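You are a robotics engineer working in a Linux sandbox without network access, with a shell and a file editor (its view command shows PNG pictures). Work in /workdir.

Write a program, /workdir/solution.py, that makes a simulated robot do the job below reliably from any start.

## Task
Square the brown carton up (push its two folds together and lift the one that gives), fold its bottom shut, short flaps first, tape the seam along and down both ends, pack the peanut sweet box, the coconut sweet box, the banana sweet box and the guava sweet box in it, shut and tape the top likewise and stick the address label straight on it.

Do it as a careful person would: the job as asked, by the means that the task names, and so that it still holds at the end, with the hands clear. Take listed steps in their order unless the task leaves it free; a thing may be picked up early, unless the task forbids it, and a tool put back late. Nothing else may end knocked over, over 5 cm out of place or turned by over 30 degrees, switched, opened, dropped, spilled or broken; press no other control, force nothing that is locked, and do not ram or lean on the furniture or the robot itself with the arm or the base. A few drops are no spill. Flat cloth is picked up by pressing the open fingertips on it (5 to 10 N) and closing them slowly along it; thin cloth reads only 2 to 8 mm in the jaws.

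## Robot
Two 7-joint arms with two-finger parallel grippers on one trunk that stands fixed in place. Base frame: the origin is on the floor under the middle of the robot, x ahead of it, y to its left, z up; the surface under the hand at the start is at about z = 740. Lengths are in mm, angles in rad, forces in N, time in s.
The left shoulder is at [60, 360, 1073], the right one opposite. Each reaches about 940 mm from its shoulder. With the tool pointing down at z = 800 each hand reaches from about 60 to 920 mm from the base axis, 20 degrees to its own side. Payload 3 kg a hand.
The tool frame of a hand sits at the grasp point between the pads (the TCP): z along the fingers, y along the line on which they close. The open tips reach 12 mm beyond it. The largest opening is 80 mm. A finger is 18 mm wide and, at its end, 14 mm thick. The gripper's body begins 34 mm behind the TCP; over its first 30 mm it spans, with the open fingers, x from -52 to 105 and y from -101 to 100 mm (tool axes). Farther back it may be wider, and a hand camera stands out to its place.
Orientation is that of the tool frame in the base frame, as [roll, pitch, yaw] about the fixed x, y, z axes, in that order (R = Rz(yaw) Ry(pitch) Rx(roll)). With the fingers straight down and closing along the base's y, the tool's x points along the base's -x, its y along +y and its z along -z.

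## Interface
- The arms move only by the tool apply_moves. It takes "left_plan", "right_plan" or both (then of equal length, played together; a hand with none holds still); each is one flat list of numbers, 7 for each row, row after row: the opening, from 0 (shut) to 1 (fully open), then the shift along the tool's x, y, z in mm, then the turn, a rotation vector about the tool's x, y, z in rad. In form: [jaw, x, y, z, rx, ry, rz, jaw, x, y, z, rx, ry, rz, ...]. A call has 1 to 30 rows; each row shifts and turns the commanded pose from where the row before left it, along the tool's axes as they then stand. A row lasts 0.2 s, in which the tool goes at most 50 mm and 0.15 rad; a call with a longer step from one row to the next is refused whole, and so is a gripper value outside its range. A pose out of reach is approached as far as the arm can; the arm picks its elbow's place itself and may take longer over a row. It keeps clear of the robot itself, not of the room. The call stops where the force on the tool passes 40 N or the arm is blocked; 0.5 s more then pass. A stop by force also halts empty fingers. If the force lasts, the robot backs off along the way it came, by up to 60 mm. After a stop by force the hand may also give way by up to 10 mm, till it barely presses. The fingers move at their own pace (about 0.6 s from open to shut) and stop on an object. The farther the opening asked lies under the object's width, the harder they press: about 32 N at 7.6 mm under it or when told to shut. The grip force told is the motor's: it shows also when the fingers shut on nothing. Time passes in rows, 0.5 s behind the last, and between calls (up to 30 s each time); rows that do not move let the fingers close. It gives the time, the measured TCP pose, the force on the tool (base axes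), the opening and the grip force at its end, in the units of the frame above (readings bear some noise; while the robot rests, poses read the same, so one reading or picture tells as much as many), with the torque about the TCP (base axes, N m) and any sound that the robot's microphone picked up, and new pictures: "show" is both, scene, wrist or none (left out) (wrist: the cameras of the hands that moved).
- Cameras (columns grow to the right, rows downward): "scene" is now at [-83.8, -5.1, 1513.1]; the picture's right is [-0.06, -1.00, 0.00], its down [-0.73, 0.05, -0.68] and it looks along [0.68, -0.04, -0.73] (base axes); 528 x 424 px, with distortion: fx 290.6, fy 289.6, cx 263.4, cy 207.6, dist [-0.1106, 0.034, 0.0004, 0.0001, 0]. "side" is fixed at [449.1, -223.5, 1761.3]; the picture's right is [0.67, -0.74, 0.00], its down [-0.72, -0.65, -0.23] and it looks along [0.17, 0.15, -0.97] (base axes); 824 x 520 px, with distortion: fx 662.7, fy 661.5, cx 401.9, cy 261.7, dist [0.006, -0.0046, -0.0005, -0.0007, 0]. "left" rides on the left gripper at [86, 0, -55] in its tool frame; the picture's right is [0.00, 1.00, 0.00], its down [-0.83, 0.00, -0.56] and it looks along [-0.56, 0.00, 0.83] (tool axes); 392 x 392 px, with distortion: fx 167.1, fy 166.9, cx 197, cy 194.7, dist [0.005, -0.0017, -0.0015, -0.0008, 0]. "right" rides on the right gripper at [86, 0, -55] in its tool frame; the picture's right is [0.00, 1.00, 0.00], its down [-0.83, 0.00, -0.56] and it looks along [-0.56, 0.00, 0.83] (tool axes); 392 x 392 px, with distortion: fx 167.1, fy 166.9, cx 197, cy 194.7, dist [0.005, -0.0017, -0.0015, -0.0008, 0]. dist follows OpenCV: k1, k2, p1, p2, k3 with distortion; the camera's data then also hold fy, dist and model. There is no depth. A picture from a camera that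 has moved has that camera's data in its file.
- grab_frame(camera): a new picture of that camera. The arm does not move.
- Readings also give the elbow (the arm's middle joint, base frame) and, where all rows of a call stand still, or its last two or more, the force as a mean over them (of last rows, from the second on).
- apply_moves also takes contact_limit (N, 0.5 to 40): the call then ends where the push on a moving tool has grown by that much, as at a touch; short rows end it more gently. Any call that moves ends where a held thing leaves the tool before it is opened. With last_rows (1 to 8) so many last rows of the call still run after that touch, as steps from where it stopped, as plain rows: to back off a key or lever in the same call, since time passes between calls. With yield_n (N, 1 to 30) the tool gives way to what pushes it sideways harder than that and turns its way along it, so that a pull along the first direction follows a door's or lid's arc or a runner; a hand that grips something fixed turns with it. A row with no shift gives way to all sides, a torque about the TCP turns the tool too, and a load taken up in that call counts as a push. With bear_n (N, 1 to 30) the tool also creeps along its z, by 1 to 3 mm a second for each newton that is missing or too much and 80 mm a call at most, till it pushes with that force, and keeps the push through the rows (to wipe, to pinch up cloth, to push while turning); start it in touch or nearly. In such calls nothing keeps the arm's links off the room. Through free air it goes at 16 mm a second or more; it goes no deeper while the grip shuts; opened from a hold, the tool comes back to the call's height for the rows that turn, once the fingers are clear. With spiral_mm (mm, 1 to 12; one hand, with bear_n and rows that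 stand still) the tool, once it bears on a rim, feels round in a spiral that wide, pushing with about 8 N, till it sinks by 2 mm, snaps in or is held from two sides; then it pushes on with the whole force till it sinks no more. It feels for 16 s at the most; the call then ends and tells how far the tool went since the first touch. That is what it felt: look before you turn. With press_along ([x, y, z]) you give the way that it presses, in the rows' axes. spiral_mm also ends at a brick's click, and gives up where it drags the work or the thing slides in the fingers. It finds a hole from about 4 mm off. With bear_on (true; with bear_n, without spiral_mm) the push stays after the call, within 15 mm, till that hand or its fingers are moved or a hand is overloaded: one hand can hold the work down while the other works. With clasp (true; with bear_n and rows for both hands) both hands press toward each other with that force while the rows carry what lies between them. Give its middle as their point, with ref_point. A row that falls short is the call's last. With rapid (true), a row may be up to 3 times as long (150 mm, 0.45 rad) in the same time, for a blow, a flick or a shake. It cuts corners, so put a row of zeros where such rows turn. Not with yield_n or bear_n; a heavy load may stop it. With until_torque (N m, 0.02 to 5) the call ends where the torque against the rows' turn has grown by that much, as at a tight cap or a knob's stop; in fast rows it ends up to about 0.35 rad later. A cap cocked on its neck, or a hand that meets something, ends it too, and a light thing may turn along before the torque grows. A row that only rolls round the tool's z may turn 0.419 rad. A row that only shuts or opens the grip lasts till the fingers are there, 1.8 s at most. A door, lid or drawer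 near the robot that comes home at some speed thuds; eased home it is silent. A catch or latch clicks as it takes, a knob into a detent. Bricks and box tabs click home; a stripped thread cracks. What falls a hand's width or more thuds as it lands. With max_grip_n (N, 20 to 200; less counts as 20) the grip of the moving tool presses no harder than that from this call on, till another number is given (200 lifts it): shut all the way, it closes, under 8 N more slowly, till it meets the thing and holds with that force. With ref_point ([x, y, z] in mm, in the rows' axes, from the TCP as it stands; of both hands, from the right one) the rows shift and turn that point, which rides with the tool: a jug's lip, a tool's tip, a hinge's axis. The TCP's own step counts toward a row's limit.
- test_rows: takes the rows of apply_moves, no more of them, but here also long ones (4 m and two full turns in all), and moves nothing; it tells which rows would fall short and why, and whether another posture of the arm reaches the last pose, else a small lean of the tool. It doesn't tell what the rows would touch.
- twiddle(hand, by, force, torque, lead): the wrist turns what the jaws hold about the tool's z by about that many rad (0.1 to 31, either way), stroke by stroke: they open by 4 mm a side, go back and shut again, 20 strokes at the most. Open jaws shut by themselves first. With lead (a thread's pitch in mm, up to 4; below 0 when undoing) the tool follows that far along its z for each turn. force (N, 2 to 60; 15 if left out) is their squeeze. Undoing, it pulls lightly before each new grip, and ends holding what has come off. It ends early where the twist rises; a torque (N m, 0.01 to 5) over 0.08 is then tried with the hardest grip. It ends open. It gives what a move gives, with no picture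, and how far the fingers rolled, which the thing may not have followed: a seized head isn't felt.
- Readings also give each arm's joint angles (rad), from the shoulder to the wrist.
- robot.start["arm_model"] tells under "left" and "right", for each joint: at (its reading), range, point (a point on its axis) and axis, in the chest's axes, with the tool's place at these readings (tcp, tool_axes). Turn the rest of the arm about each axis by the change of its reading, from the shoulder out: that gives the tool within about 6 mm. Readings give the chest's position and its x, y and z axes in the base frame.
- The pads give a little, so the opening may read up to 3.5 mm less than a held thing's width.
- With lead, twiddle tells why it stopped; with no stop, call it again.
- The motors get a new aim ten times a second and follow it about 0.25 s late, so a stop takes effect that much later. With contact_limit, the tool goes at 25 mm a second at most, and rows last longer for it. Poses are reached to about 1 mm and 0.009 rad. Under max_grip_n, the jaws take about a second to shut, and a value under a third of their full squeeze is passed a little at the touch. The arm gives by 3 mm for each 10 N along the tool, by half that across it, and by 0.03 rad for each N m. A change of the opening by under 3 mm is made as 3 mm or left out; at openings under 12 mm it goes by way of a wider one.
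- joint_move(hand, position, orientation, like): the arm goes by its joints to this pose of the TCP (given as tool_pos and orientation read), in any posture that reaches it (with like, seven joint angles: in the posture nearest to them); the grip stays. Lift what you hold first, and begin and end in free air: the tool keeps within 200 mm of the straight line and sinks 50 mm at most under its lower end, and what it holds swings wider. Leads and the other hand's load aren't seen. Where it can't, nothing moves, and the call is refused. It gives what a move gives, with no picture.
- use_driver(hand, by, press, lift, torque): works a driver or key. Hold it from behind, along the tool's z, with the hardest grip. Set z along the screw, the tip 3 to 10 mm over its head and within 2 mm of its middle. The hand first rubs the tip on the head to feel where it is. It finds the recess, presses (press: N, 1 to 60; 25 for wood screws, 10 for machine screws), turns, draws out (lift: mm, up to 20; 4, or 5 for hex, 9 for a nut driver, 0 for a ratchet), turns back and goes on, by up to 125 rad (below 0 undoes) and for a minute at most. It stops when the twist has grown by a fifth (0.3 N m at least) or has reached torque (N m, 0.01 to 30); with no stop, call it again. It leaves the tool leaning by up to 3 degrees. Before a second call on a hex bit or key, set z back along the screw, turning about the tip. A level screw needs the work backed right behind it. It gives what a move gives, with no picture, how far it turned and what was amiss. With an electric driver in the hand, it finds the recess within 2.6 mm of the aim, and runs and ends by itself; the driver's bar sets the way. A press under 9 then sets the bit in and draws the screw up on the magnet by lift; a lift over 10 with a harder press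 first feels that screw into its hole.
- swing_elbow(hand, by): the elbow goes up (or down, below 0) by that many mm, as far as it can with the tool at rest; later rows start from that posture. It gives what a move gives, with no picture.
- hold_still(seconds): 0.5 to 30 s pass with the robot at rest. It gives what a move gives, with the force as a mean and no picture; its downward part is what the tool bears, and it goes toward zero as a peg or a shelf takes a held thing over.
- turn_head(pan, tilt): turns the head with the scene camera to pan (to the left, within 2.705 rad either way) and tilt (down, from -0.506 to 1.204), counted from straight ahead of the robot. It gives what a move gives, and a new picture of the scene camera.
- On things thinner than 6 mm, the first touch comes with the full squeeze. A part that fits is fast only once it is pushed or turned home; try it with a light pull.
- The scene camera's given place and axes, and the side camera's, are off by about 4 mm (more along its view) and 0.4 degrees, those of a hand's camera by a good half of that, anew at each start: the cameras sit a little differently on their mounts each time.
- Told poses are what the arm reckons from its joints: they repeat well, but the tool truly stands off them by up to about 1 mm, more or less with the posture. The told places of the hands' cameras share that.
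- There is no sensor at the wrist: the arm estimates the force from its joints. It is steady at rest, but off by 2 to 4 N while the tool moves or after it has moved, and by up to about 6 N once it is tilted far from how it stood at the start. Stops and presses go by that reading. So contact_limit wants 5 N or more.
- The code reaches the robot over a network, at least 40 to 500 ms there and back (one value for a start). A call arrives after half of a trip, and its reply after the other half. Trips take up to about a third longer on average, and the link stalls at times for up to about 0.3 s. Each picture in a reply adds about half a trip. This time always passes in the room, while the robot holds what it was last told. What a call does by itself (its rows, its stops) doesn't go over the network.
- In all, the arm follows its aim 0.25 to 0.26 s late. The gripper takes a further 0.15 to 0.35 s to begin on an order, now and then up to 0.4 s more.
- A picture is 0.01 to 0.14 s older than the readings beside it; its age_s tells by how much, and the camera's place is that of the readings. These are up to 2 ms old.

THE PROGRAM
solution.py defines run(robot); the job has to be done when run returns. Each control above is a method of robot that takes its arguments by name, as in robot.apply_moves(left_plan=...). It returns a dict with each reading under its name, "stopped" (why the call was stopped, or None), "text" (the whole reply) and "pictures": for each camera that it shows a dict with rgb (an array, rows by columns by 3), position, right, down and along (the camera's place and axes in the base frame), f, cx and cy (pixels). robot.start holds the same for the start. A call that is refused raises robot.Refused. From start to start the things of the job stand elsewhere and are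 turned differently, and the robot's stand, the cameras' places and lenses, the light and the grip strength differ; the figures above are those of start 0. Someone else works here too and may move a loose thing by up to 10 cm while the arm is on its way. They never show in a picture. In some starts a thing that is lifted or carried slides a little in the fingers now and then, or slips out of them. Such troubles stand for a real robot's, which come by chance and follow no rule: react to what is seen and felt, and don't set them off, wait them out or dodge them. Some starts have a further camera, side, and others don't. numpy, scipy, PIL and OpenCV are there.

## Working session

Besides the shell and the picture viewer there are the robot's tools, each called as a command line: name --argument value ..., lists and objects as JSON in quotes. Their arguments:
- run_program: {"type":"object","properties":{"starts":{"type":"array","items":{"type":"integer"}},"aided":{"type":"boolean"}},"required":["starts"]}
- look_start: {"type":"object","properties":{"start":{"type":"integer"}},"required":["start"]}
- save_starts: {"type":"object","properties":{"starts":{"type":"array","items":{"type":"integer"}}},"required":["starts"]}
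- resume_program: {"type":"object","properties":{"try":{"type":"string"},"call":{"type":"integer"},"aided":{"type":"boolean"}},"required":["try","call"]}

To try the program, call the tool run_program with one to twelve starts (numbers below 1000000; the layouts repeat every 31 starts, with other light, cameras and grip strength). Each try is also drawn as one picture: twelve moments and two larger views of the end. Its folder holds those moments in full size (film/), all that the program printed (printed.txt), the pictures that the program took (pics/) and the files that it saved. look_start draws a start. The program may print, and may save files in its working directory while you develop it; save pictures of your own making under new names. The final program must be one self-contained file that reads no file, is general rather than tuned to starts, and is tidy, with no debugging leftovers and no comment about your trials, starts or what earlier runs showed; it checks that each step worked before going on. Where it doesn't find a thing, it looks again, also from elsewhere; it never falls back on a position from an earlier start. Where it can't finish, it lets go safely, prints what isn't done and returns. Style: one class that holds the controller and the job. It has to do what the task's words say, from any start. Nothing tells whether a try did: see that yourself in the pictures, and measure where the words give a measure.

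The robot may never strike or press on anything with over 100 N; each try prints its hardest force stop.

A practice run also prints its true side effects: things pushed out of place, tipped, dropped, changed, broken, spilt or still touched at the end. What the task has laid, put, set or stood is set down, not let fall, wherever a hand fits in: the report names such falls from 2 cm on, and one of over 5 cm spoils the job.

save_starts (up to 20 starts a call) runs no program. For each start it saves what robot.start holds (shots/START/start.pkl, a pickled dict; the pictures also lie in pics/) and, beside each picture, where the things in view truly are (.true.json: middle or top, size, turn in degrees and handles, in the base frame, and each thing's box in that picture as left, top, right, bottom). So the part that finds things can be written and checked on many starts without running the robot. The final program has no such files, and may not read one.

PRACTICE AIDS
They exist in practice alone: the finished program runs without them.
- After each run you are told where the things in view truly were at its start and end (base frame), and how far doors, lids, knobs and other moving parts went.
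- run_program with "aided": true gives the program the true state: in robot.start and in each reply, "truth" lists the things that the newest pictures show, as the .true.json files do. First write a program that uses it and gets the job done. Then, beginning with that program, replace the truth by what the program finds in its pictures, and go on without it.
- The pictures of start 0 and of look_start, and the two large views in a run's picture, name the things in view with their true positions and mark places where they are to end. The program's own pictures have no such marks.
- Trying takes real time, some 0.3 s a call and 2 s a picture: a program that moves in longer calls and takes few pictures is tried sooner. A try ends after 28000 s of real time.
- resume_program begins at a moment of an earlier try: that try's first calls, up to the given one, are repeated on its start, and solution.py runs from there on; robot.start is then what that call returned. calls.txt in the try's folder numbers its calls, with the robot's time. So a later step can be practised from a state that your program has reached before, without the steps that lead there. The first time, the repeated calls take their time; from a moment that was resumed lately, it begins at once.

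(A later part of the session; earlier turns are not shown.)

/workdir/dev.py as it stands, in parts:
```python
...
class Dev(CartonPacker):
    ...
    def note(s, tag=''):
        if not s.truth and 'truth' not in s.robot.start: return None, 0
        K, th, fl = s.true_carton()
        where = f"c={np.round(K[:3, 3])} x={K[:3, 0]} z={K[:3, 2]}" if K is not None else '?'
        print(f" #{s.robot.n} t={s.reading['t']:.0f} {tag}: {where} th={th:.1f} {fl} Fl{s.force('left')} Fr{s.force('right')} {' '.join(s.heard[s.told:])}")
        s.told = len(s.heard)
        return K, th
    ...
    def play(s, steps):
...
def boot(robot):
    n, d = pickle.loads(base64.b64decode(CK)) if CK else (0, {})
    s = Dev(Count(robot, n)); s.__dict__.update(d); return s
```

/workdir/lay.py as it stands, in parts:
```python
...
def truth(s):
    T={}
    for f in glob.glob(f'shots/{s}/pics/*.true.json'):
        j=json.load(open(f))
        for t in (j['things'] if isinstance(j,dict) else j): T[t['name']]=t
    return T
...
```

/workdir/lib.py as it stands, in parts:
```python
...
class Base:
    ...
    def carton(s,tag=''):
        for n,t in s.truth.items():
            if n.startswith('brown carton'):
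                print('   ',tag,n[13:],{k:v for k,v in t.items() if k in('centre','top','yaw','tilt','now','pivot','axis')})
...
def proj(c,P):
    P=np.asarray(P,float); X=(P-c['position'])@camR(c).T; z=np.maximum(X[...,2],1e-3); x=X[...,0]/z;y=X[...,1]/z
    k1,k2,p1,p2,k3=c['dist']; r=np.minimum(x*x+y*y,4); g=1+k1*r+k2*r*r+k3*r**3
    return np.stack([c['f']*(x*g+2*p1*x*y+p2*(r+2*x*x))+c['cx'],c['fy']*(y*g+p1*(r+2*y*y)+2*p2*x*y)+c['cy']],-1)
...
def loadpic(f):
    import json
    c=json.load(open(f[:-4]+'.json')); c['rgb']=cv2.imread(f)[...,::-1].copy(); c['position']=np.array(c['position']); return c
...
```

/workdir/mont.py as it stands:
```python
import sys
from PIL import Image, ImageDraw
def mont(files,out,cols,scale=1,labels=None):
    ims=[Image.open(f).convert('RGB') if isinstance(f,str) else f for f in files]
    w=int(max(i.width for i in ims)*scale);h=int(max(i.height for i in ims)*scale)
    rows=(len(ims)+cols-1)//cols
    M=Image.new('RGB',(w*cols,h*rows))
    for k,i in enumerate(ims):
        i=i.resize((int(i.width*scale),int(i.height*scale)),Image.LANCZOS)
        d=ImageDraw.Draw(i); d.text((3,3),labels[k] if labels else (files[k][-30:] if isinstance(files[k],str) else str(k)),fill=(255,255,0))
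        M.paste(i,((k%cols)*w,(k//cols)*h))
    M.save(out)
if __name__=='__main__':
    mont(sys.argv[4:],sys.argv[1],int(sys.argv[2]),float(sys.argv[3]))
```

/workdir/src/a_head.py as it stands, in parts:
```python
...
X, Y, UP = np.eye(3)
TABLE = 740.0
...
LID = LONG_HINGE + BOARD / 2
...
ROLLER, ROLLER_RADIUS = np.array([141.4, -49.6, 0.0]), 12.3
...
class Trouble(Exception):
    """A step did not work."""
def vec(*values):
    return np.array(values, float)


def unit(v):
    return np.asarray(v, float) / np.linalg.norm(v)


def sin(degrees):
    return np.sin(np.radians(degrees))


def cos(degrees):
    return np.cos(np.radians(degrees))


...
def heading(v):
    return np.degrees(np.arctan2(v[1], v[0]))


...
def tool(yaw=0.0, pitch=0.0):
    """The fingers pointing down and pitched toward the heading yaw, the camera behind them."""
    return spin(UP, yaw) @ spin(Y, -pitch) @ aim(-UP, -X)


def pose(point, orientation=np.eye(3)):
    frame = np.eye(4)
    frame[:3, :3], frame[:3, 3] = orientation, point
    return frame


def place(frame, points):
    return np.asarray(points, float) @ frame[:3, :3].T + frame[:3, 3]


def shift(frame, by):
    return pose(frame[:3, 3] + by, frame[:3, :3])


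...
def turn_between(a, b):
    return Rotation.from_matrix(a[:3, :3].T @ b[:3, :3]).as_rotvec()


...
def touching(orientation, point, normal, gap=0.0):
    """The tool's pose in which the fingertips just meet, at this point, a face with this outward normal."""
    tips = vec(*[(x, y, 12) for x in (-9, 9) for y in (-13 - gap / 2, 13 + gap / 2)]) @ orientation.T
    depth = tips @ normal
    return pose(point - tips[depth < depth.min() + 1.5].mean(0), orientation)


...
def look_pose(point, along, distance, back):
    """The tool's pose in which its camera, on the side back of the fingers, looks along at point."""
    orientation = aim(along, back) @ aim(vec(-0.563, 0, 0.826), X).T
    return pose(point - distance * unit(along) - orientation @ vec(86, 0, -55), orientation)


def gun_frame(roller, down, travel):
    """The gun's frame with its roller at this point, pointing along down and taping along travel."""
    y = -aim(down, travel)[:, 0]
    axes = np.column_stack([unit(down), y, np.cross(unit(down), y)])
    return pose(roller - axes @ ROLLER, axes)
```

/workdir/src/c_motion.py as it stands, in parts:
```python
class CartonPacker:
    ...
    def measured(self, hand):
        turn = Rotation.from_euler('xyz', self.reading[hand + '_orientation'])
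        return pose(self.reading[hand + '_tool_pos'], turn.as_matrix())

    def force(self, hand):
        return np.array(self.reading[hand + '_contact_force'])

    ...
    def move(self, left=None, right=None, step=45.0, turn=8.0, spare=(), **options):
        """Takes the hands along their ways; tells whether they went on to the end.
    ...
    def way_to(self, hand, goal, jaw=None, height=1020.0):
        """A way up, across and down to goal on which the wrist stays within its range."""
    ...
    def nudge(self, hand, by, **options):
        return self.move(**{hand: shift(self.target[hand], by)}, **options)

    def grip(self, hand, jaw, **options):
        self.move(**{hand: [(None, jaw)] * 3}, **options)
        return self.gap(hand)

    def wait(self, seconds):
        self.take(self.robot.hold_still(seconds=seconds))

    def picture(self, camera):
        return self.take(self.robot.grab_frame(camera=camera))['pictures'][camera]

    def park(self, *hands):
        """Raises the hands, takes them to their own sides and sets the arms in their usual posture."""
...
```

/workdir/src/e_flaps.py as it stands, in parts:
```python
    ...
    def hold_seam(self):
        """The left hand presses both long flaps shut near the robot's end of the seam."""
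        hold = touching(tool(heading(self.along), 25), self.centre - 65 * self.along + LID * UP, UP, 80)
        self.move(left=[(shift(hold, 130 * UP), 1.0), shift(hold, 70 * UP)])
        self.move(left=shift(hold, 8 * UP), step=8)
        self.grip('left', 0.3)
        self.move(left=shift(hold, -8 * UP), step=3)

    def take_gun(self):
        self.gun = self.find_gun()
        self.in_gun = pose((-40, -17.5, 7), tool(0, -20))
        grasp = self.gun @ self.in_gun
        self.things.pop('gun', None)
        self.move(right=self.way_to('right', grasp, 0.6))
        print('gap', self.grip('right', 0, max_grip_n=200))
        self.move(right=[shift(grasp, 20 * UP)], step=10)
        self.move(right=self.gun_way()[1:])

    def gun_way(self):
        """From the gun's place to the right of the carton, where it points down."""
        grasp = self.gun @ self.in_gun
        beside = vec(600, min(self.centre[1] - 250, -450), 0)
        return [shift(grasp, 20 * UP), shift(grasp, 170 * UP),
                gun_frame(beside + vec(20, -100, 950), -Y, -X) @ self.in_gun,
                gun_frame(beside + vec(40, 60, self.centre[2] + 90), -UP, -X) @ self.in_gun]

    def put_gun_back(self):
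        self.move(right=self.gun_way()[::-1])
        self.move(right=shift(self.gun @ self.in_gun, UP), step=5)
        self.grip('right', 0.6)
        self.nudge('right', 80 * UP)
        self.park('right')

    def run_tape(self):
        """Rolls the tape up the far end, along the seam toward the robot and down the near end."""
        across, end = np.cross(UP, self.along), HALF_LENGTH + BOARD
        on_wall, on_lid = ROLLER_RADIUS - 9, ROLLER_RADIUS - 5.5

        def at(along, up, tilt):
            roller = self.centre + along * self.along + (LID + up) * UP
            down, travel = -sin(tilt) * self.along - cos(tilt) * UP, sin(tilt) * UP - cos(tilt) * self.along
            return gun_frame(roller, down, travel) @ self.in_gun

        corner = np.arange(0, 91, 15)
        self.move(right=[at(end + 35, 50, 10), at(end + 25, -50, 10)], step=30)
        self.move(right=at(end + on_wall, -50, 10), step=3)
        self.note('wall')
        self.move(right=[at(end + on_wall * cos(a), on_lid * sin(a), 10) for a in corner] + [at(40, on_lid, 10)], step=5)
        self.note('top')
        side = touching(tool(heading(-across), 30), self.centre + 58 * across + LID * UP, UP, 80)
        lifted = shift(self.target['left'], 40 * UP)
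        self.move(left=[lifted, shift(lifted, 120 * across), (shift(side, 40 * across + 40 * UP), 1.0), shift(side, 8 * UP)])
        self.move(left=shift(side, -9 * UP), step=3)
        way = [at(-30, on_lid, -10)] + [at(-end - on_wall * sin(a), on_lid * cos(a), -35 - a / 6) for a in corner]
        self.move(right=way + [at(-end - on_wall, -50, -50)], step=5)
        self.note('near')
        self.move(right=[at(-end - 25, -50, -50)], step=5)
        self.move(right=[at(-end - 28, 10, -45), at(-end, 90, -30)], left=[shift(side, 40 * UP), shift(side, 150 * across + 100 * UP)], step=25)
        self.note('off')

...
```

resume_program --try "068_start22" --call 523 --aided true

```text
start 22: the program ran to its end; ended at 770 s after 67 calls; force stops 0; side effects: none; picture: runs/070_start22/film.png
truly, at the start (base frame, mm): brown carton middle [556.0, -105.0, 742.0], turned -90.0 degrees; peanut sweet box middle [448.0, 73.0, 759.0], turned -55.0 degrees; brown carton inside top [512.0, -105.0, 818.0], turned -90.0 degrees; coconut sweet box middle [478.0, 246.0, 757.0], turned -126.0 degrees; banana sweet box middle [556.0, 143.0, 755.0], turned -169.0 degrees; guava sweet box middle [770.0, 1.0, 758.0], turned 15.0 degrees; address label middle [713.0, 110.0, 815.0], turned -90.0 degrees; brown carton back top flap middle [644.0, -256.0, 751.0], turned to 0.0 degrees (shut 90.0, open 0.0); brown carton back wall middle [555.0, -255.0, 751.0], turned to 178.0 degrees (shut 90.0, open 0.0); label feeder middle [746.0, 110.0, 777.0], turned -90.0 degrees; brown carton back bottom flap middle [466.0, -255.0, 751.0], turned to 0.0 degrees (shut 90.0, open 0.0); brown carton front top flap middle [645.0, -106.0, 742.0], turned to 0.0 degrees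 (shut 90.0, open 0.0); brown carton left top flap middle [641.0, -76.0, 748.0], turned to 0.0 degrees (shut 90.0, open 0.0); brown carton left wall middle [556.0, -75.0, 748.0], turned to 2.0 degrees (shut 90.0, open 0.0); brown carton front bottom flap middle [467.0, -105.0, 742.0], turned to 0.0 degrees (shut 90.0, open 0.0); red tape gun middle [614.0, -566.0, 769.0], turned 10.0 degrees
truly, at the end (base frame, mm): brown carton middle [444.0, -152.0, 792.0], turned 3.0 degrees; address label middle [713.0, 110.0, 815.0], turned -90.0 degrees; label feeder middle [746.0, 110.0, 777.0], turned -90.0 degrees; brown carton back top flap middle [454.0, -267.0, 843.0], turned to 90.3 degrees (shut 90.0, open 0.0); brown carton back wall middle [456.0, -305.0, 792.0], turned to 91.2 degrees (shut 90.0, open 0.0); brown carton left top flap middle [382.0, -232.0, 839.0], turned to 90.0 degrees (shut 90.0, open 0.0); brown carton right top flap middle [519.0, -225.0, 839.0], turned to 90.0 degrees (shut 90.0, open 0.0); brown carton right wall middle [557.0, -222.0, 792.0], turned to 88.8 degrees (shut 90.0, open 0.0); brown carton front top flap middle [447.0, -190.0, 843.0], turned to 90.1 degrees (shut 90.0, open 0.0); brown carton left wall middle [344.0, -235.0, 792.0], turned to 88.8 degrees (shut 90.0, open 0.0); red tape gun middle [620.0, -569.0, 769.0], turned 10.0 degrees
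truly, parts that move: brown carton back top flap turns from 90 (shut) to 0 (open) degrees: 0 at the start, 0 to 90.3 on the way, 90.3 at the end; brown carton back wall turns from 90 (shut) to 0 (open) degrees: 178 at the start, 91.2 to 178 on the way, 91.2 at the end; brown carton back bottom flap turns from 90 (shut) to 0 (open) degrees: 0 at the start, 0 to 90 on the way, 90 at the end; brown carton front top flap turns from 90 (shut) to 0 (open) degrees: 0 at the start, 0 to 90.3 on the way, 90.1 at the end; brown carton left top flap turns from 90 (shut) to 0 (open) degrees: 0 at the start, 0 to 90 on the way, 90 at the end; brown carton left wall turns from 90 (shut) to 0 (open) degrees: 2 at the start, 2 to 88.8 on the way, 88.8 at the end; brown carton front bottom flap turns from 90 (shut) to 0 (open) degrees: 0 at the start, 0 to 0 on the way, 0 at the end; brown carton right top flap turns from 90 (shut) to 0 (open) degrees: 87.9 at the start, 87.9 to 90 on the way, 90 at the end
STEP tape call 523 t 667
 #524 t=667 find: c=[ 551. -221.  792.] x=[1.   0.03 0.  ] z=[-0.  0.  1.] th=88.8 kB=90 kt=52 ft=52 lt=88 rB=90 rt=88 Fl[ 0.3 -0.9  0.1] Fr[-0.9  1.1 -0.2] 
 #533 t=679 find: c=[ 551. -221.  792.] x=[1.   0.04 0.  ] z=[-0. -0.  1.] th=88.8 kt=90 ft=90 lt=90 rB=90 rt=90 Fl[-1.   0.7 10.7] Fr[-1.   1.1  1. ] 
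gap 21.8
 #550 t=700 wall: c=[ 551. -221.  792.] x=[ 1.    0.03 -0.  ] z=[0. 0. 1.] th=88.8 kt=90 ft=90 lt=90 rt=90 Fl[-1.4  1.4 11.2] Fr[ 5.1  0.4 -4.1] rip
 #553 t=707 top: c=[ 551. -221.  792.] x=[ 1.    0.03 -0.  ] z=[0. 0. 1.] th=88.8 kt=90 ft=90 lt=90 rt=90 Fl[-0.5  0.4 10.7] Fr[13.2 -2.1 22.9] snap rip rip rip
 #564 t=732 near: c=[ 450. -229.  792.] x=[1.   0.06 0.  ] z=[-0.  0.  1.] th=88.8 kt=90 ft=90 lt=90 rt=90 Fl[-2.8  1.4 14.3] Fr[-4.4 -2.2 10.6] rip rip rip rip
 #569 t=736 off: c=[ 450. -229.  792.] x=[1.   0.06 0.  ] z=[-0.  0.  1.] th=88.8 kt=90 ft=90 lt=90 rt=90 Fl[ 0.9 -1.8  0. ] Fr[-1.2 -0.2 -5.5] rip rip
STEP looks call 584 t 763
TROUBLE the left hand would meet the table
 #590 t=770 trouble: c=[ 450. -229.  792.] x=[1.   0.06 0.  ] z=[-0.  0.  1.] th=88.8 kt=90 ft=90 lt=90 rt=90 Fl[ 0.7  1.1 -3.1] Fr[-1.3 -0.1 -1.1] snap
left [634.8 109.5 851.9] [0.438, 0.506, 0.07, 2.196, -2.496, 0.887, -0.307]
right [ 430.8 -461.6 1060.2] [-0.518, -0.503, 0.239, 2.588, 0.127, 1.049, -0.374]
```

```bash
cd /workdir && ls runs/070*/pics | grep png | tr '\n' ' '; cat exp/e46.py; cat runs/055*/printed.txt | cut -c1-260
```

```text
593_side.png 602_side.png 603_side.png 604_scene.png 619_side.png 622_side.png 634_side.png 639_side.png 656_side.png 657_scene.png 660_left.png 661_side.png 
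def run(robot):
    s=Base(robot); q=dict(quiet=True); up=V(0,0,1); sg={'left':1,'right':-1}; cams=('side',)
    K,th=fit_truth(s,tag='start'); c=K[:3,3]; ew=V(0,1,0); el=V(1,0,0)
    rel=pose([-40,-17.5,0],tdir(0,0)); L=s.cmd['left']
    G=lambda a,h,ga:gunpose(c+V(a,1.5*a/105,52.75+h),[-np.sin(D(ga)),0,-np.cos(D(ga))],[-np.cos(D(ga)),0,np.sin(D(ga))])@rel
    def go(w,tag,**k):
        o=s.go(right=w,**q,**{'step':5,**k}); g=guntruth(s)[0]; x=''
        if g['centre']:
            d=np.array(g['handles'][0])-g['centre']; ga=np.arctan2(d[0],d[2])+D(10.3)
            x=np.round(np.array(g['centre'])-141.4*V(np.sin(ga),0,np.cos(ga))+49.6*V(-np.cos(ga),0,np.sin(ga))-c-52.75*up),round(np.degrees(ga))
        print(tag,'F',s.F('right'),'L',s.F('left'),x,s.truth.get('brown carton',{}).get('centre'))
    r=12.3; s.go(left=shift(L,0,0,-4),**q); p=8; pt=5
    go([G(130,-50,10)],'pre',step=20); go([G(108.5+r-p,-50,10)],'wall',step=3); go([G(108.5+r-p,-5,10)],'up')
    go([G(108.5+(r-p)*np.cos(a),(r-pt)*np.sin(a),10) for a in D(np.arange(0,91,15))],'corner',step=3)
    go([G(40,r-pt,10)],'top')
    R=aim(-np.cos(D(30))*up-np.sin(D(30))*ew,ew); L2=touch(R,c+58*ew+52.75*up,up,80)
    s.go(left=[shift(L,0,0,30),shift(L,0,120,40),(shift(L2,0,40,40),1),shift(L2,0,0,10)],**q); s.go(left=shift(L2,0,0,-6),step=3,**q)
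    go([G(-30,r-pt,-10)],'mid'); go([G(-108.5,r-pt,-35)],'end')
    go([G(-108.5-(r-p)*np.sin(a),(r-pt)*np.cos(a),-35-15*a/D(90)) for a in D(np.arange(0,91,15))],'corner',step=3)
    go([G(-108.5-r+p,-25,-50)],'down'); go([G(-108.5-r+p,-50,-50)],'down')
    for d in(5,20): go([G(-108.5-r-d,-50,-50)],d)
    for h in(-20,10,60): go([G(-108.5-r-20,h,-45)],h,step=15)
    s.go(left=[shift(L2,0,0,40),shift(L2,0,150,100)],**q)
    s.go(right=[G(-100,100,-10),shift(G(0,100,0),0,-250,0)],**q); fit_truth(s,cams=('side','scene'))
 == start c=[ 554. -230.  866.] x=[-1.   -0.02  0.  ] z=[-0.  0. -1.] th=87.5 kB=90 fB=90 ft=0 lB=90 rB=90 rt=0 Fl [0.  1.8 7.6] Fr [-2.  -0.2 -5.4]
pre F [-2.2  0.2 -4.5] L [ 0.1  1.7 13.9] (array([130.,   1., -49.]), 10) [556.0, -153.0, 866.0]
   NOTE heard rip
wall F [ 5.5 -0.5 -4.2] L [-0.8  2.5 14.2] (array([120.,   1., -51.]), 8) [556.0, -153.0, 866.0]
   NOTE heard rip
up F [ 3.1 -1.5 -5.9] L [ 0.1  1.5 13.5] (array([122.,   1.,  -7.]), 7) [556.0, -153.0, 866.0]
   NOTE heard rip
corner F [ 2.5  0.4 -2.9] L [ 0.5  1.2 13.2] (array([115.,   1.,   7.]), 8) [556.0, -153.0, 866.0]
   NOTE heard rip, rip
top F [-0.1  0.6  1.8] L [ 1.2  1.  13. ] (array([39., -0., 11.]), 10) [556.0, -153.0, 866.0]
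   NOTE heard rip, rip, rip
mid F [0.8 0.2 5.1] L [-0.7 -2.4 13. ] (array([-28.,  -0.,  11.]), -10) [556.0, -153.0, 866.0]
   NOTE heard rip, rip, rip, rip
end F [-0.9  0.5  0.5] L [-1.2 -1.6 13.1] (array([-104.,   -1.,   12.]), -37) [556.0, -153.0, 866.0]
   NOTE heard rip
corner F [-6.9 -1.  -2.9] L [ 1.  -2.8 11.9] (array([-119.,   -2.,   -2.]), -49) [556.0, -153.0, 866.0]
   NOTE heard rip
down F [-6.3 -0.7 -4.4] L [ 0.4 -1.8 12.7] (array([-119.,   -1.,  -28.]), -48) [556.0, -153.0, 866.0]
   NOTE heard rip
down F [-5.7 -0.7 -3.6] L [ 0.4 -1.6 12.6] (array([-120.,   -2.,  -52.]), -48) [556.0, -153.0, 866.0]
5 F [-1.3 -1.  -4.8] L [ 1.  -2.5 11.9] (array([-127.,   -2.,  -49.]), -50) [556.0, -153.0, 866.0]
   MY IK FAILS right 0.025 [-0.407 -0.347  0.029  3.017  1.231  1.744 -0.446]
20 F [-0.2  0.4 -5.9] L [ 0.4 -1.4 12.7] (array([-143.,   -2.,  -50.]), -49) [556.0, -153.0, 866.0]
   MY IK FAILS right 0.017 [-0.406 -0.478  0.031  3.01   1.262  1.795 -0.213]
-20 F [-2.  -0.2 -5.7] L [ 0.6 -1.9 12.3] (array([-144.,   -2.,  -20.]), -44) [556.0, -153.0, 866.0]
10 F [-1.7 -0.6 -6.2] L [ 0.3 -1.8 12.4] (array([-144.,   -3.,   10.]), -44) [556.0, -153.0, 866.0]
   NOTE heard snap
60 F [-1.  -0.5 -5.3] L [ 0.1 -1.4 12.7] (array([-142.,   -2.,   60.]), -45) [556.0, -153.0, 866.0]
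 ==  c=[ 554. -229.  866.] x=[-1.   -0.02  0.  ] z=[-0.  0. -1.] th=87.5 kB=90 fB=90 ft=1 lB=90 rB=90 rt=0 Fl [ 2.  -1.8 -0.5] Fr [-3.   0.2 -5.5]
```

View /workdir/runs/070_start22/film.png

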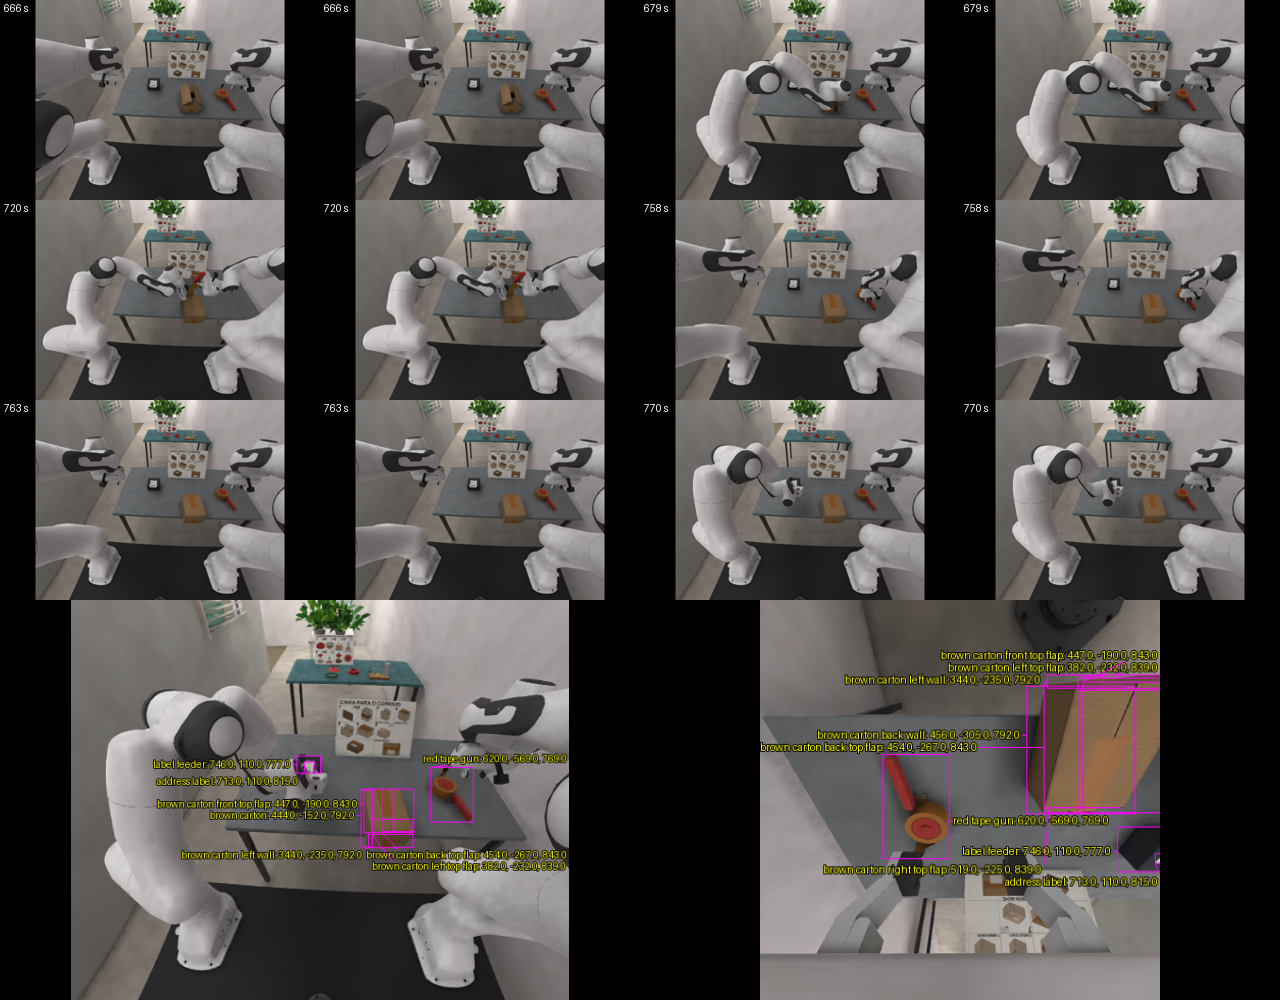

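```bash
cd /workdir && python3 mont.py v/m.png 2 0.9 runs/070*/pics/{619,622,634,639}_side.png && python3 - <<'E'
import json,glob
for n in (604,619,622,634,639,656):
    for f in glob.glob(f'/workdir/runs/070*/pics/{n}_*.true.json'):
        j=json.load(open(f))
        for t in (j['things'] if isinstance(j,dict) else j):
            if 'gun' in t['name']: print(n,t)
E
ls runs/070*/pics | head; cat runs/070*/calls.txt | sed -n '533,570p' | tr '\n' ';'
```

```text
593_side.json
593_side.png
602_side.json
602_side.png
603_side.json
603_side.png
604_scene.json
604_scene.png
619_side.json
619_side.png
533 679.0 s grab_frame;534 679.1 s grab_frame;535 679.3 s grab_frame;536 679.4 s test_rows;537 683.4 s apply_moves;538 683.5 s test_rows;539 685.3 s apply_moves;540 685.4 s test_rows;541 686.3 s apply_moves;542 686.4 s test_rows;543 693.0 s apply_moves;544 693.1 s test_rows;545 694.6 s apply_moves;546 694.7 s test_rows;547 697.7 s apply_moves;548 697.8 s test_rows;549 700.0 s apply_moves;550 700.0 s grab_frame;551 700.2 s test_rows;552 706.8 s apply_moves;553 706.9 s grab_frame;554 707.0 s test_rows;555 711.4 s apply_moves;556 711.5 s test_rows;557 713.3 s apply_moves;558 713.4 s test_rows;559 720.0 s apply_moves;560 720.1 s test_rows;561 726.6 s apply_moves;562 726.7 s test_rows;563 731.5 s apply_moves;564 731.6 s grab_frame;565 731.8 s test_rows;566 733.3 s apply_moves;567 733.4 s test_rows;568 736.2 s apply_moves;569 736.3 s grab_frame;570 736.4 s test_rows;
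```

View /workdir/v/m.png

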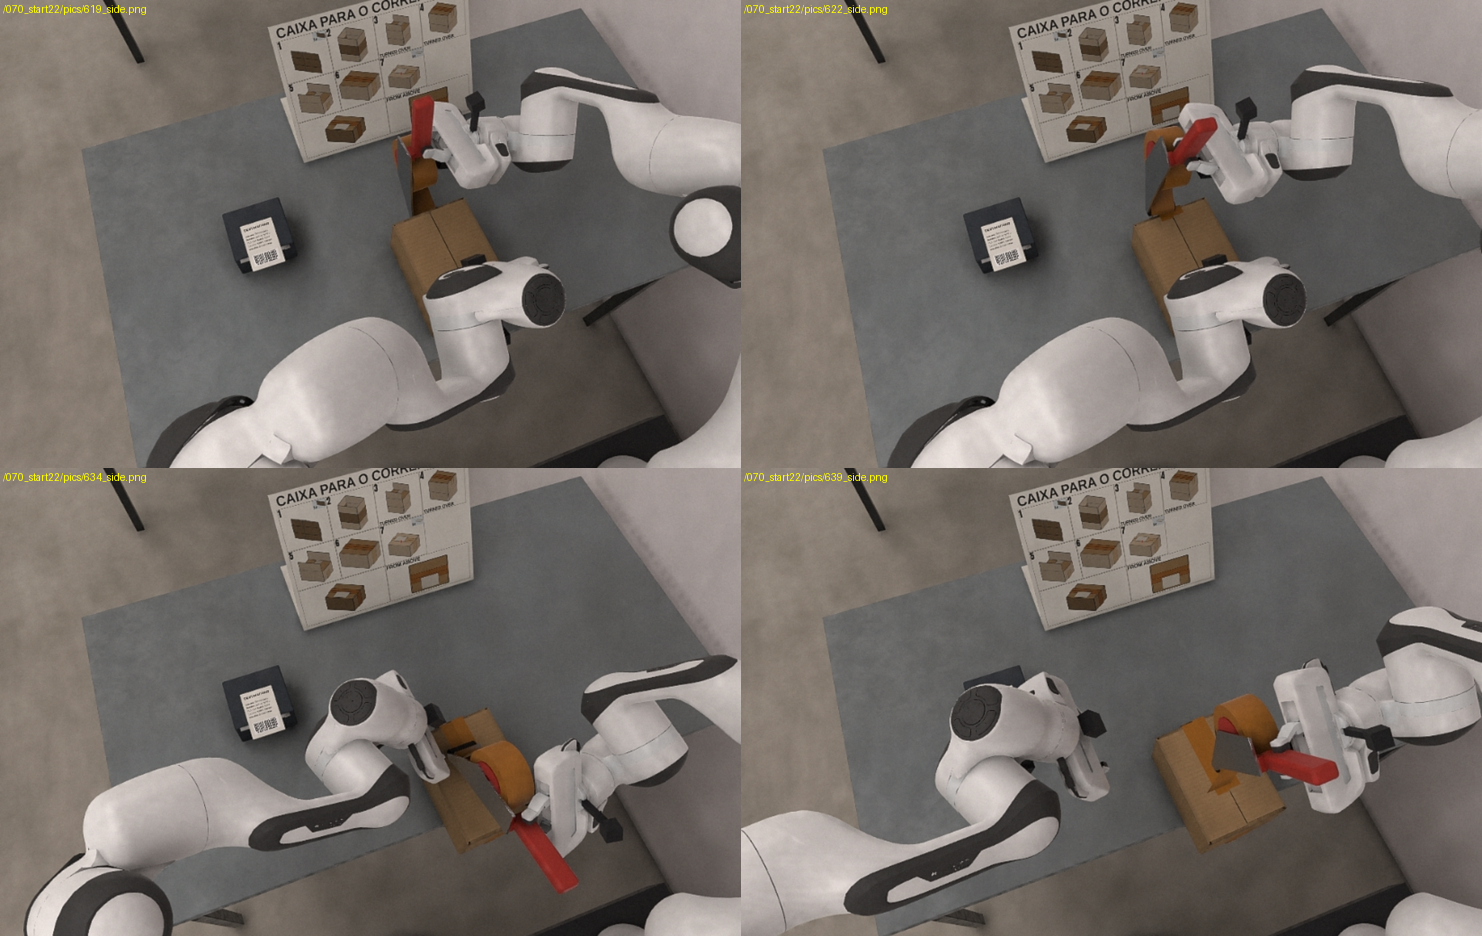

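```bash
cd /workdir
python3 - <<'E'
p='src/e_flaps.py'; s=open(p).read()
old=s[s.index('    def take_gun'):s.index('    def run_tape')]
new='''    def take_gun(self):
        self.gun = self.find_gun()
        self.in_gun = pose((-40, -17.5, 7), tool(0, -20))
        self.things.pop('gun', None)
        self.move(right=self.way_to('right', self.gun @ self.in_gun, 0.6))
        print('gap', self.grip('right', 0, max_grip_n=200), self.reading['right_grip_force'])
        self.gun_note('grasped')
        way = self.gun_way()
        for k in (3, 6, 9):
            self.move(right=way[k - 2:k + 1], step=20, turn=4)
            self.gun_note(k)
        self.move(right=way[10:])
        self.gun_note('up')

    def gun_way(self):
        """Stands the gun up beside the carton. Its nose stays on the table, or it would droop in the fingers."""
        upright = gun_frame(vec(self.centre[0] + 100, min(self.centre[1] - 220, -440), 0), -UP, -X)
        rim = ROLLER + vec(*[(ROLLER_RADIUS * cos(a), ROLLER_RADIUS * sin(a), z) for a in range(0, 360, 15) for z in (-29, 27)])
        way = []
        for part in np.linspace(0, 1, 10):
            orientation = self.gun[:3, :3] @ cv2.Rodrigues(part * turn_between(self.gun, upright))[0]
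            roller = (1 - part) * place(self.gun, ROLLER) + part * place(upright, ROLLER)
            frame = pose(roller - orientation @ ROLLER, orientation)
            rise = TABLE + np.interp(part, [0, 0.1, 0.7, 1], [0, 0.5, 1.5, 30]) - place(frame, rim)[:, 2].min()
            way.append(shift(frame, rise * UP) @ self.in_gun)
        return way + [shift(way[-1], (self.centre[2] - TABLE + 50) * UP)]

    def put_gun_back(self):
        way = self.gun_way()[::-1]
        self.move(right=way[:2])
        self.move(right=way[2:], step=20, turn=4)
        self.gun_note('down')
        self.grip('right', 0.6)
        self.nudge('right', 80 * UP)
        self.park('right')

'''
s=s.replace(old,new); open(p,'w').write(s)
E
cat >> aid.py <<'E'
def _gun_note(s, tag):
    s.truth = {}; s.picture('right'); t = s.truth.get('red tape gun')
    if not t: s.picture('side'); t = s.truth.get('red tape gun')
    if not t: return print(tag, 'gun unseen')
    G = np.linalg.inv(s.measured('right') @ np.linalg.inv(s.in_gun)); c, h = place(G, t['centre']), place(G, t['handles'][0])
    print('  gun', tag, 'centre', np.round(c, 1), 'handle', np.round(h, 1), 'droop %.1f' % np.degrees(np.arctan2(h[2] - c[2], c[0] - h[0])), s.force('right'), s.reading['right_joint angles'])
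Dev.gun_note = _gun_note
E
cat > exp/f6.py <<'E'

def run(robot):
    s = boot(robot)
    def old(s):
        s.gun = s.find_gun(); s.things.pop('gun'); G = s.gun @ s.in_gun
        s.move(right=s.way_to('right', G, 0.6)); s.grip('right', 0); s.gun_note('g')
        s.move(right=shift(G, 20 * UP), step=5); s.gun_note('lift'); s.wait(5); s.gun_note('wait')
        s.move(right=shift(G, 170 * UP)); s.gun_note('fast'); s.move(right=shift(G, 80 * UP)); s.move(right=G, step=5); s.grip('right', .6); s.nudge('right', 100 * UP)
    s.play(['take_gun', 'put_gun_back', ('old', old)])
E
./mk exp/f6.py 068 end 523
```

```text
try 068_start22 call 523 ['523 667.1 s joint_move\n']
```

resume_program --try "068_start22" --call 523 --aided true

```text
start 22: the program ran to its end; ended at 728 s after 55 calls; force stops 0; side effects: none; picture: runs/071_start22/film.png
truly, at the start (base frame, mm): brown carton middle [556.0, -105.0, 742.0], turned -90.0 degrees; peanut sweet box middle [448.0, 73.0, 759.0], turned -55.0 degrees; brown carton inside top [512.0, -105.0, 818.0], turned -90.0 degrees; coconut sweet box middle [478.0, 246.0, 757.0], turned -126.0 degrees; banana sweet box middle [556.0, 143.0, 755.0], turned -169.0 degrees; guava sweet box middle [770.0, 1.0, 758.0], turned 15.0 degrees; address label middle [713.0, 110.0, 815.0], turned -90.0 degrees; brown carton back top flap middle [644.0, -256.0, 751.0], turned to 0.0 degrees (shut 90.0, open 0.0); brown carton back wall middle [555.0, -255.0, 751.0], turned to 178.0 degrees (shut 90.0, open 0.0); label feeder middle [746.0, 110.0, 777.0], turned -90.0 degrees; brown carton back bottom flap middle [466.0, -255.0, 751.0], turned to 0.0 degrees (shut 90.0, open 0.0); brown carton front top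 flap middle [645.0, -106.0, 742.0], turned to 0.0 degrees (shut 90.0, open 0.0); brown carton left top flap middle [641.0, -76.0, 748.0], turned to 0.0 degrees (shut 90.0, open 0.0); brown carton left wall middle [556.0, -75.0, 748.0], turned to 2.0 degrees (shut 90.0, open 0.0); brown carton front bottom flap middle [467.0, -105.0, 742.0], turned to 0.0 degrees (shut 90.0, open 0.0); red tape gun middle [614.0, -566.0, 769.0], turned 10.0 degrees
truly, at the end (base frame, mm): brown carton middle [547.0, -144.0, 792.0], turned 2.0 degrees; banana sweet box middle [603.0, -221.0, 800.0], turned -179.0 degrees; guava sweet box middle [498.0, -225.0, 799.0], turned -179.0 degrees; address label middle [713.0, 110.0, 815.0], turned -90.0 degrees; red tape gun middle [615.0, -571.0, 769.0], turned 10.0 degrees; brown carton back wall middle [555.0, -298.0, 792.0], turned to 91.2 degrees (shut 90.0, open 0.0); brown carton back top flap middle [554.0, -268.0, 867.0], turned to 51.8 degrees (shut 90.0, open 0.0); brown carton back bottom flap middle [554.0, -260.0, 742.0], turned to 90.0 degrees (shut 90.0, open 0.0); brown carton right top flap middle [620.0, -219.0, 841.0], turned to 87.9 degrees (shut 90.0, open 0.0); brown carton left top flap middle [482.0, -223.0, 841.0], turned to 87.9 degrees (shut 90.0, open 0.0); brown carton right bottom flap middle [620.0, -219.0, 745.0], turned to 89.7 degrees (shut 90.0, open 0.0); brown carton left wall middle [444.0, -225.0, 792.0], turned to 88.8 degrees (shut 90.0, open 0.0); brown carton front top flap middle [548.0, -174.0, 867.0], turned to 51.8 degrees (shut 90.0, open 0.0)
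truly, parts that move: brown carton back top flap turns from 90 (shut) to 0 (open) degrees: 0 at the start, 0 to 51.8 on the way, 51.8 at the end; brown carton back wall turns from 90 (shut) to 0 (open) degrees: 178 at the start, 91.2 to 178 on the way, 91.2 at the end; brown carton back bottom flap turns from 90 (shut) to 0 (open) degrees: 0 at the start, 0 to 90 on the way, 90 at the end; brown carton front top flap turns from 90 (shut) to 0 (open) degrees: 0 at the start, 0 to 51.8 on the way, 51.8 at the end; brown carton left top flap turns from 90 (shut) to 0 (open) degrees: 0 at the start, 0 to 87.9 on the way, 87.9 at the end; brown carton left wall turns from 90 (shut) to 0 (open) degrees: 2 at the start, 2 to 88.8 on the way, 88.8 at the end; brown carton front bottom flap turns from 90 (shut) to 0 (open) degrees: 0 at the start, 0 to 0 on the way, 0 at the end; brown carton right top flap turns from 90 (shut) to 0 (open) degrees: 87.9 at the start, 87.9 to 87.9 on the way, 87.9 at the end
STEP take_gun call 523 t 667
gap 21.8 36.2
  gun grasped centre [1.9 0.4 0.8] handle [-91.7 -17.8  -0.1] droop -0.5 [0.6 1.  1.1] [-0.536, 0.677, 0.166, 1.873, -0.365, 0.941, -0.297]
  gun 3 centre [ 2.2 -0.4  0.8] handle [-91.5 -16.8  -0.2] droop -0.6 [-0.7  1.2 -5.1] [-0.546, 0.773, 0.264, 1.517, 0.106, 1.709, -0.077]
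  gun 6 centre [1.6 0.  1.3] handle [-91.8 -17.8  -0.6] droop -1.1 [-2.1  1.  -4.4] [-0.628, 1.03, 0.323, 1.192, 0.646, 2.089, 0.431]
  gun 9 centre [ 2.1 -0.8  0.9] handle [-91.8 -18.3  -0.5] droop -0.9 [-1.7 -1.  -4.4] [-0.773, 1.061, 0.396, 1.375, 1.194, 1.96, 0.867]
  gun up centre [ 1.1 -0.1  0.8] handle [-91.8 -17.6  -0.6] droop -0.9 [-1.  -0.7 -3.8] [-0.82, 0.859, 0.447, 1.482, 1.276, 1.962, 0.972]
STEP put_gun_back call 542 t 685
  gun down centre [ 2.3 -0.   0.8] handle [-91.3 -17.9  -0.2] droop -0.6 [-1.1  2.9 -1.1] [-0.524, 0.675, 0.155, 1.873, -0.36, 0.939, -0.3]
STEP old call 555 t 702
  gun g centre [ 0.7 -0.2  0.6] handle [-92.7 -17.2  -0.1] droop -0.4 [-1.   2.4  0.7] [-0.539, 0.682, 0.168, 1.862, -0.365, 0.946, -0.302]
  gun lift centre [ 0.7 -0.2  0.5] handle [-92.6 -17.4  -0.1] droop -0.3 [-1.2  1.5 -4.7] [-0.539, 0.641, 0.171, 1.876, -0.356, 0.969, -0.305]
  gun wait centre [ 0.7 -0.   0.4] handle [-92.6 -17.2  -0.2] droop -0.3 [-1.1  1.5 -4.6] [-0.541, 0.639, 0.171, 1.878, -0.356, 0.967, -0.305]
  gun fast centre [ 0.9 -0.7  0.8] handle [-92.4 -17.9   0.3] droop -0.3 [ 0.2  0.6 -5.2] [-0.553, 0.379, 0.202, 1.857, -0.264, 1.236, -0.398]
```

```bash
cd /workdir && cat > vis.py <<'E'
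import glob, json, pickle, sys
exec(open('/workdir/src/a_head.py').read())
np.set_printoptions(suppress=True, precision=2, linewidth=200)
import lib
def pic(run, n):
    f = glob.glob(f'/workdir/runs/{run}*/pics/{n}*.png')[0]; return lib.loadpic(f)
def draw(im, c, P, col=(0, 255, 0), k=1, closed=False):
    cv2.polylines(im, [np.round((lib.proj(c, P) + .5) * k * 16 - 8).astype(np.int32)], closed, col, 1, cv2.LINE_AA, 4)
def big(c, k): return cv2.resize(c['rgb'][..., ::-1], None, fx=k, fy=k, interpolation=cv2.INTER_CUBIC)
E
python3 - <<'E'
exec(open('/workdir/vis.py').read())
out=[]
cen=vec(551,-221,792.75); al=unit(vec(1,.035,0))
for n,(a,u) in ((619,(108.5+3.3,-50)),(622,(40,6.8))):
    c=pic('070',n); im=big(c,3)
    G=gun_frame(cen+a*al+(LID+u)*UP,-sin(10)*al-cos(10)*UP,sin(10)*UP-cos(10)*al)
    draw(im,c,place(G,[(-153,-17.5,0),(-25,-17.5,0),(141,-49.6,0)]),k=3); draw(im,c,place(G,[(141,-49.6,-27),(141,-49.6,27)]),k=3)
    draw(im,c,place(G,[(37+52*cos(t),12+52*sin(t),-25) for t in range(0,361,10)]),k=3)
    out.append(im[200:900,1150:1850])
cv2.imwrite('v/m.png',np.hstack(out))
E
python3 mont.py v/m2.png 4 0.9 runs/071*/pics/*right.png
```

```text
(no output)
```

View /workdir/v/m.png

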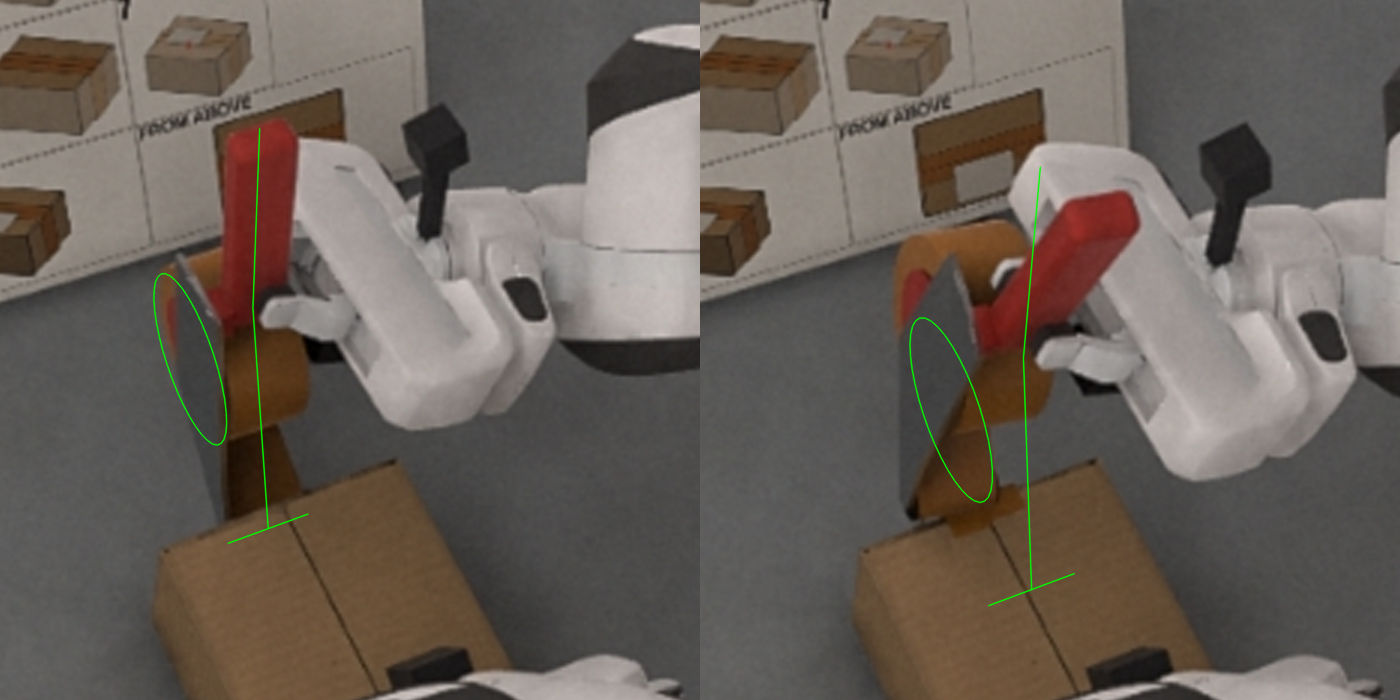

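View /workdir/v/m2.png

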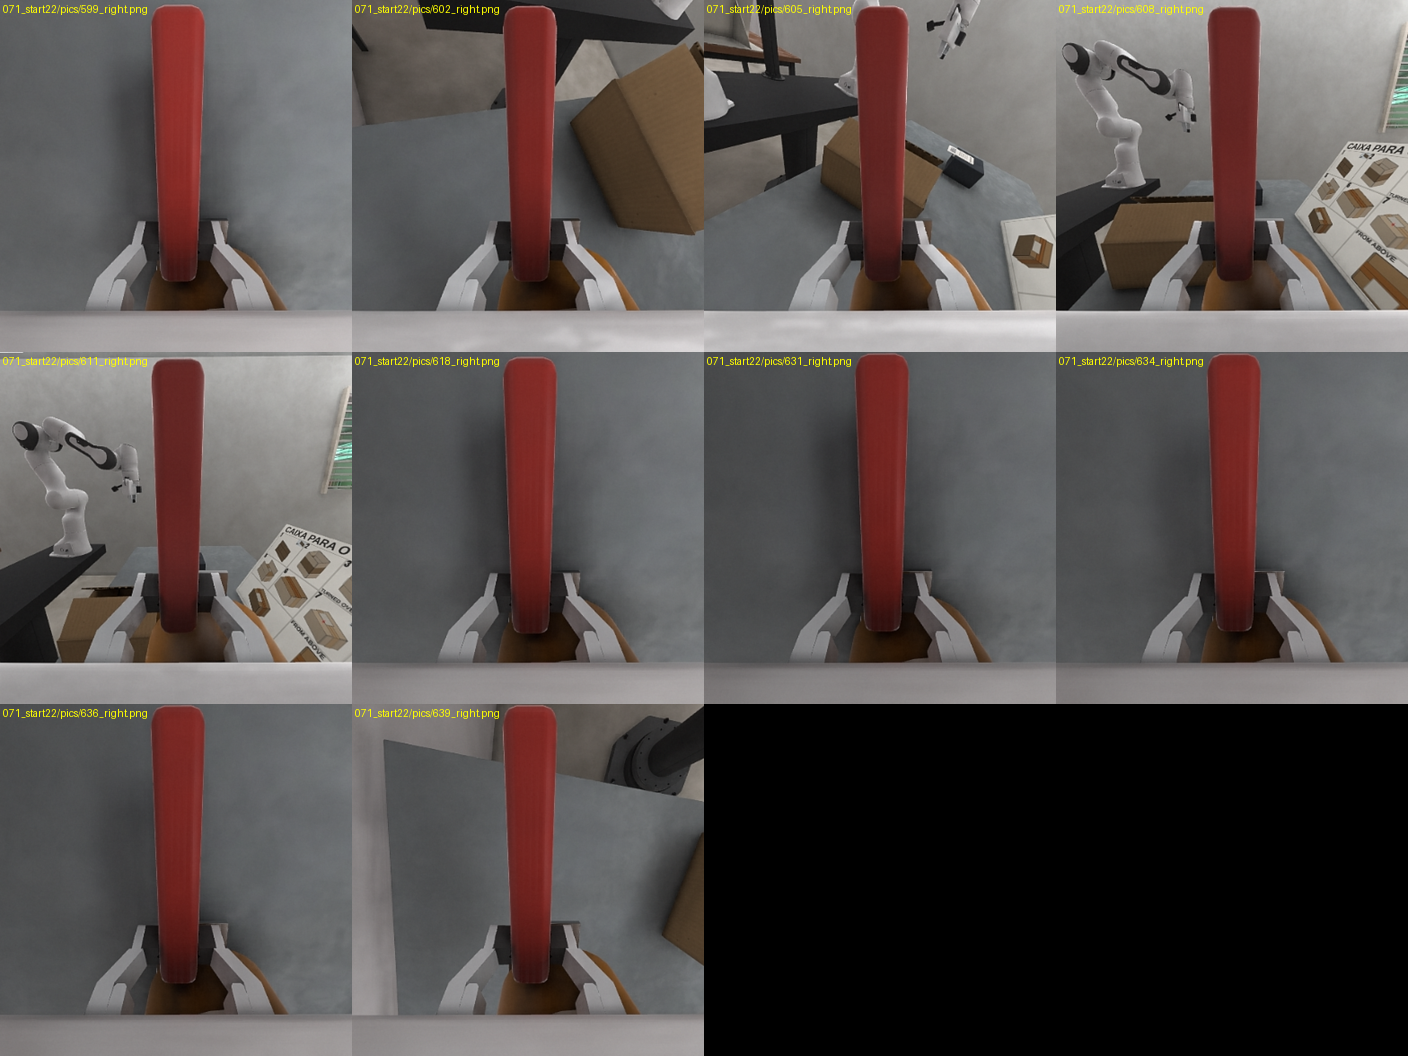

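```bash
cd /workdir
python3 - <<'E'
p='src/e_flaps.py'; s=open(p).read()
old=s[s.index("        print('gap', self.grip('right'"):s.index('    def gun_way')]
new='''        self.grip('right', 0, max_grip_n=200)
        way = self.gun_way()
        self.move(right=way[1:-1], step=20, turn=4)
        self.feel_roller()
        self.move(right=way[-1])
        self.gun_note('up')

    def feel_roller(self):
        """Sets the roller on the table to learn how far the gun stands out of the fingers."""
        def height(frame):
            return place(frame @ np.linalg.inv(self.in_gun), ROLLER)[2] - ROLLER_RADIUS - TABLE

        before = self.force('right')[2]
        self.nudge('right', (6 - height(self.target['right'])) * UP)
        while self.force('right')[2] - before < 5:
            if height(self.target['right']) < -15:
                raise Trouble('the tape gun is not in the hand')
            self.nudge('right', -3 * UP, step=2)
            print('  feel', height(self.target['right']), height(self.measured('right')), self.force('right')[2] - before)
        self.in_gun = shift(self.in_gun, -height(self.measured('right')) * X)

'''
s=s.replace(old,new)
old=s[s.index("        corner = np.arange"):s.index("        self.note('top')")]
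new='''        corner = np.arange(0, 91, 15)
        self.move(right=[at(end + 35, 50, 10), at(end + 25, -50, 10)], step=30)
        self.move(right=at(end + on_wall, -50, 10), step=3)
        self.note('wall')
        self.move(right=[at(end + on_wall, -2, 10), at(end + 2, 6, 10), at(end - 2, 9.5, 10)], step=4)
        self.note('corner'); print(place(self.measured('right') @ np.linalg.inv(self.in_gun), ROLLER) - self.centre - LID * UP)
        self.move(right=[at(end - 10, 9, 10), at(end - 20, on_lid, 10), at(40, on_lid, 10)], step=5)
'''
s=s.replace(old,new)
s=s.replace("hold = touching(tool(heading(self.along), 25), self.centre - 65 * self.along + LID * UP, UP, 80)","hold = touching(tool(heading(self.along), 10), self.centre - 65 * self.along + LID * UP, UP, 80)")
s=s.replace("self.move(left=shift(hold, -8 * UP), step=3)","self.move(left=shift(hold, -7 * UP), step=3)")
open(p,'w').write(s)
E
cat > exp/f5.py <<'E'

def run(robot):
    s = boot(robot)
    def looks(s):
        s.true_things(); L = vec(713, 110, 815)
        for p, a, d, b in ((L, vec(0, 0, -1), 170, -X), (L - 50 * X, vec(1, 0, -.5), 160, UP), (L - 40 * X, vec(.5, -1, -.45), 200, UP)):
            s.move(left=s.way_to('left', look_pose(p, a, d, b), 1, 1000)); s.picture('left')
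        s.park('left')
    s.play(['tape', ('looks', looks)])
E
./mk exp/f5.py 068 end 523
```

```text
try 068_start22 call 523 ['523 667.1 s joint_move\n']
```

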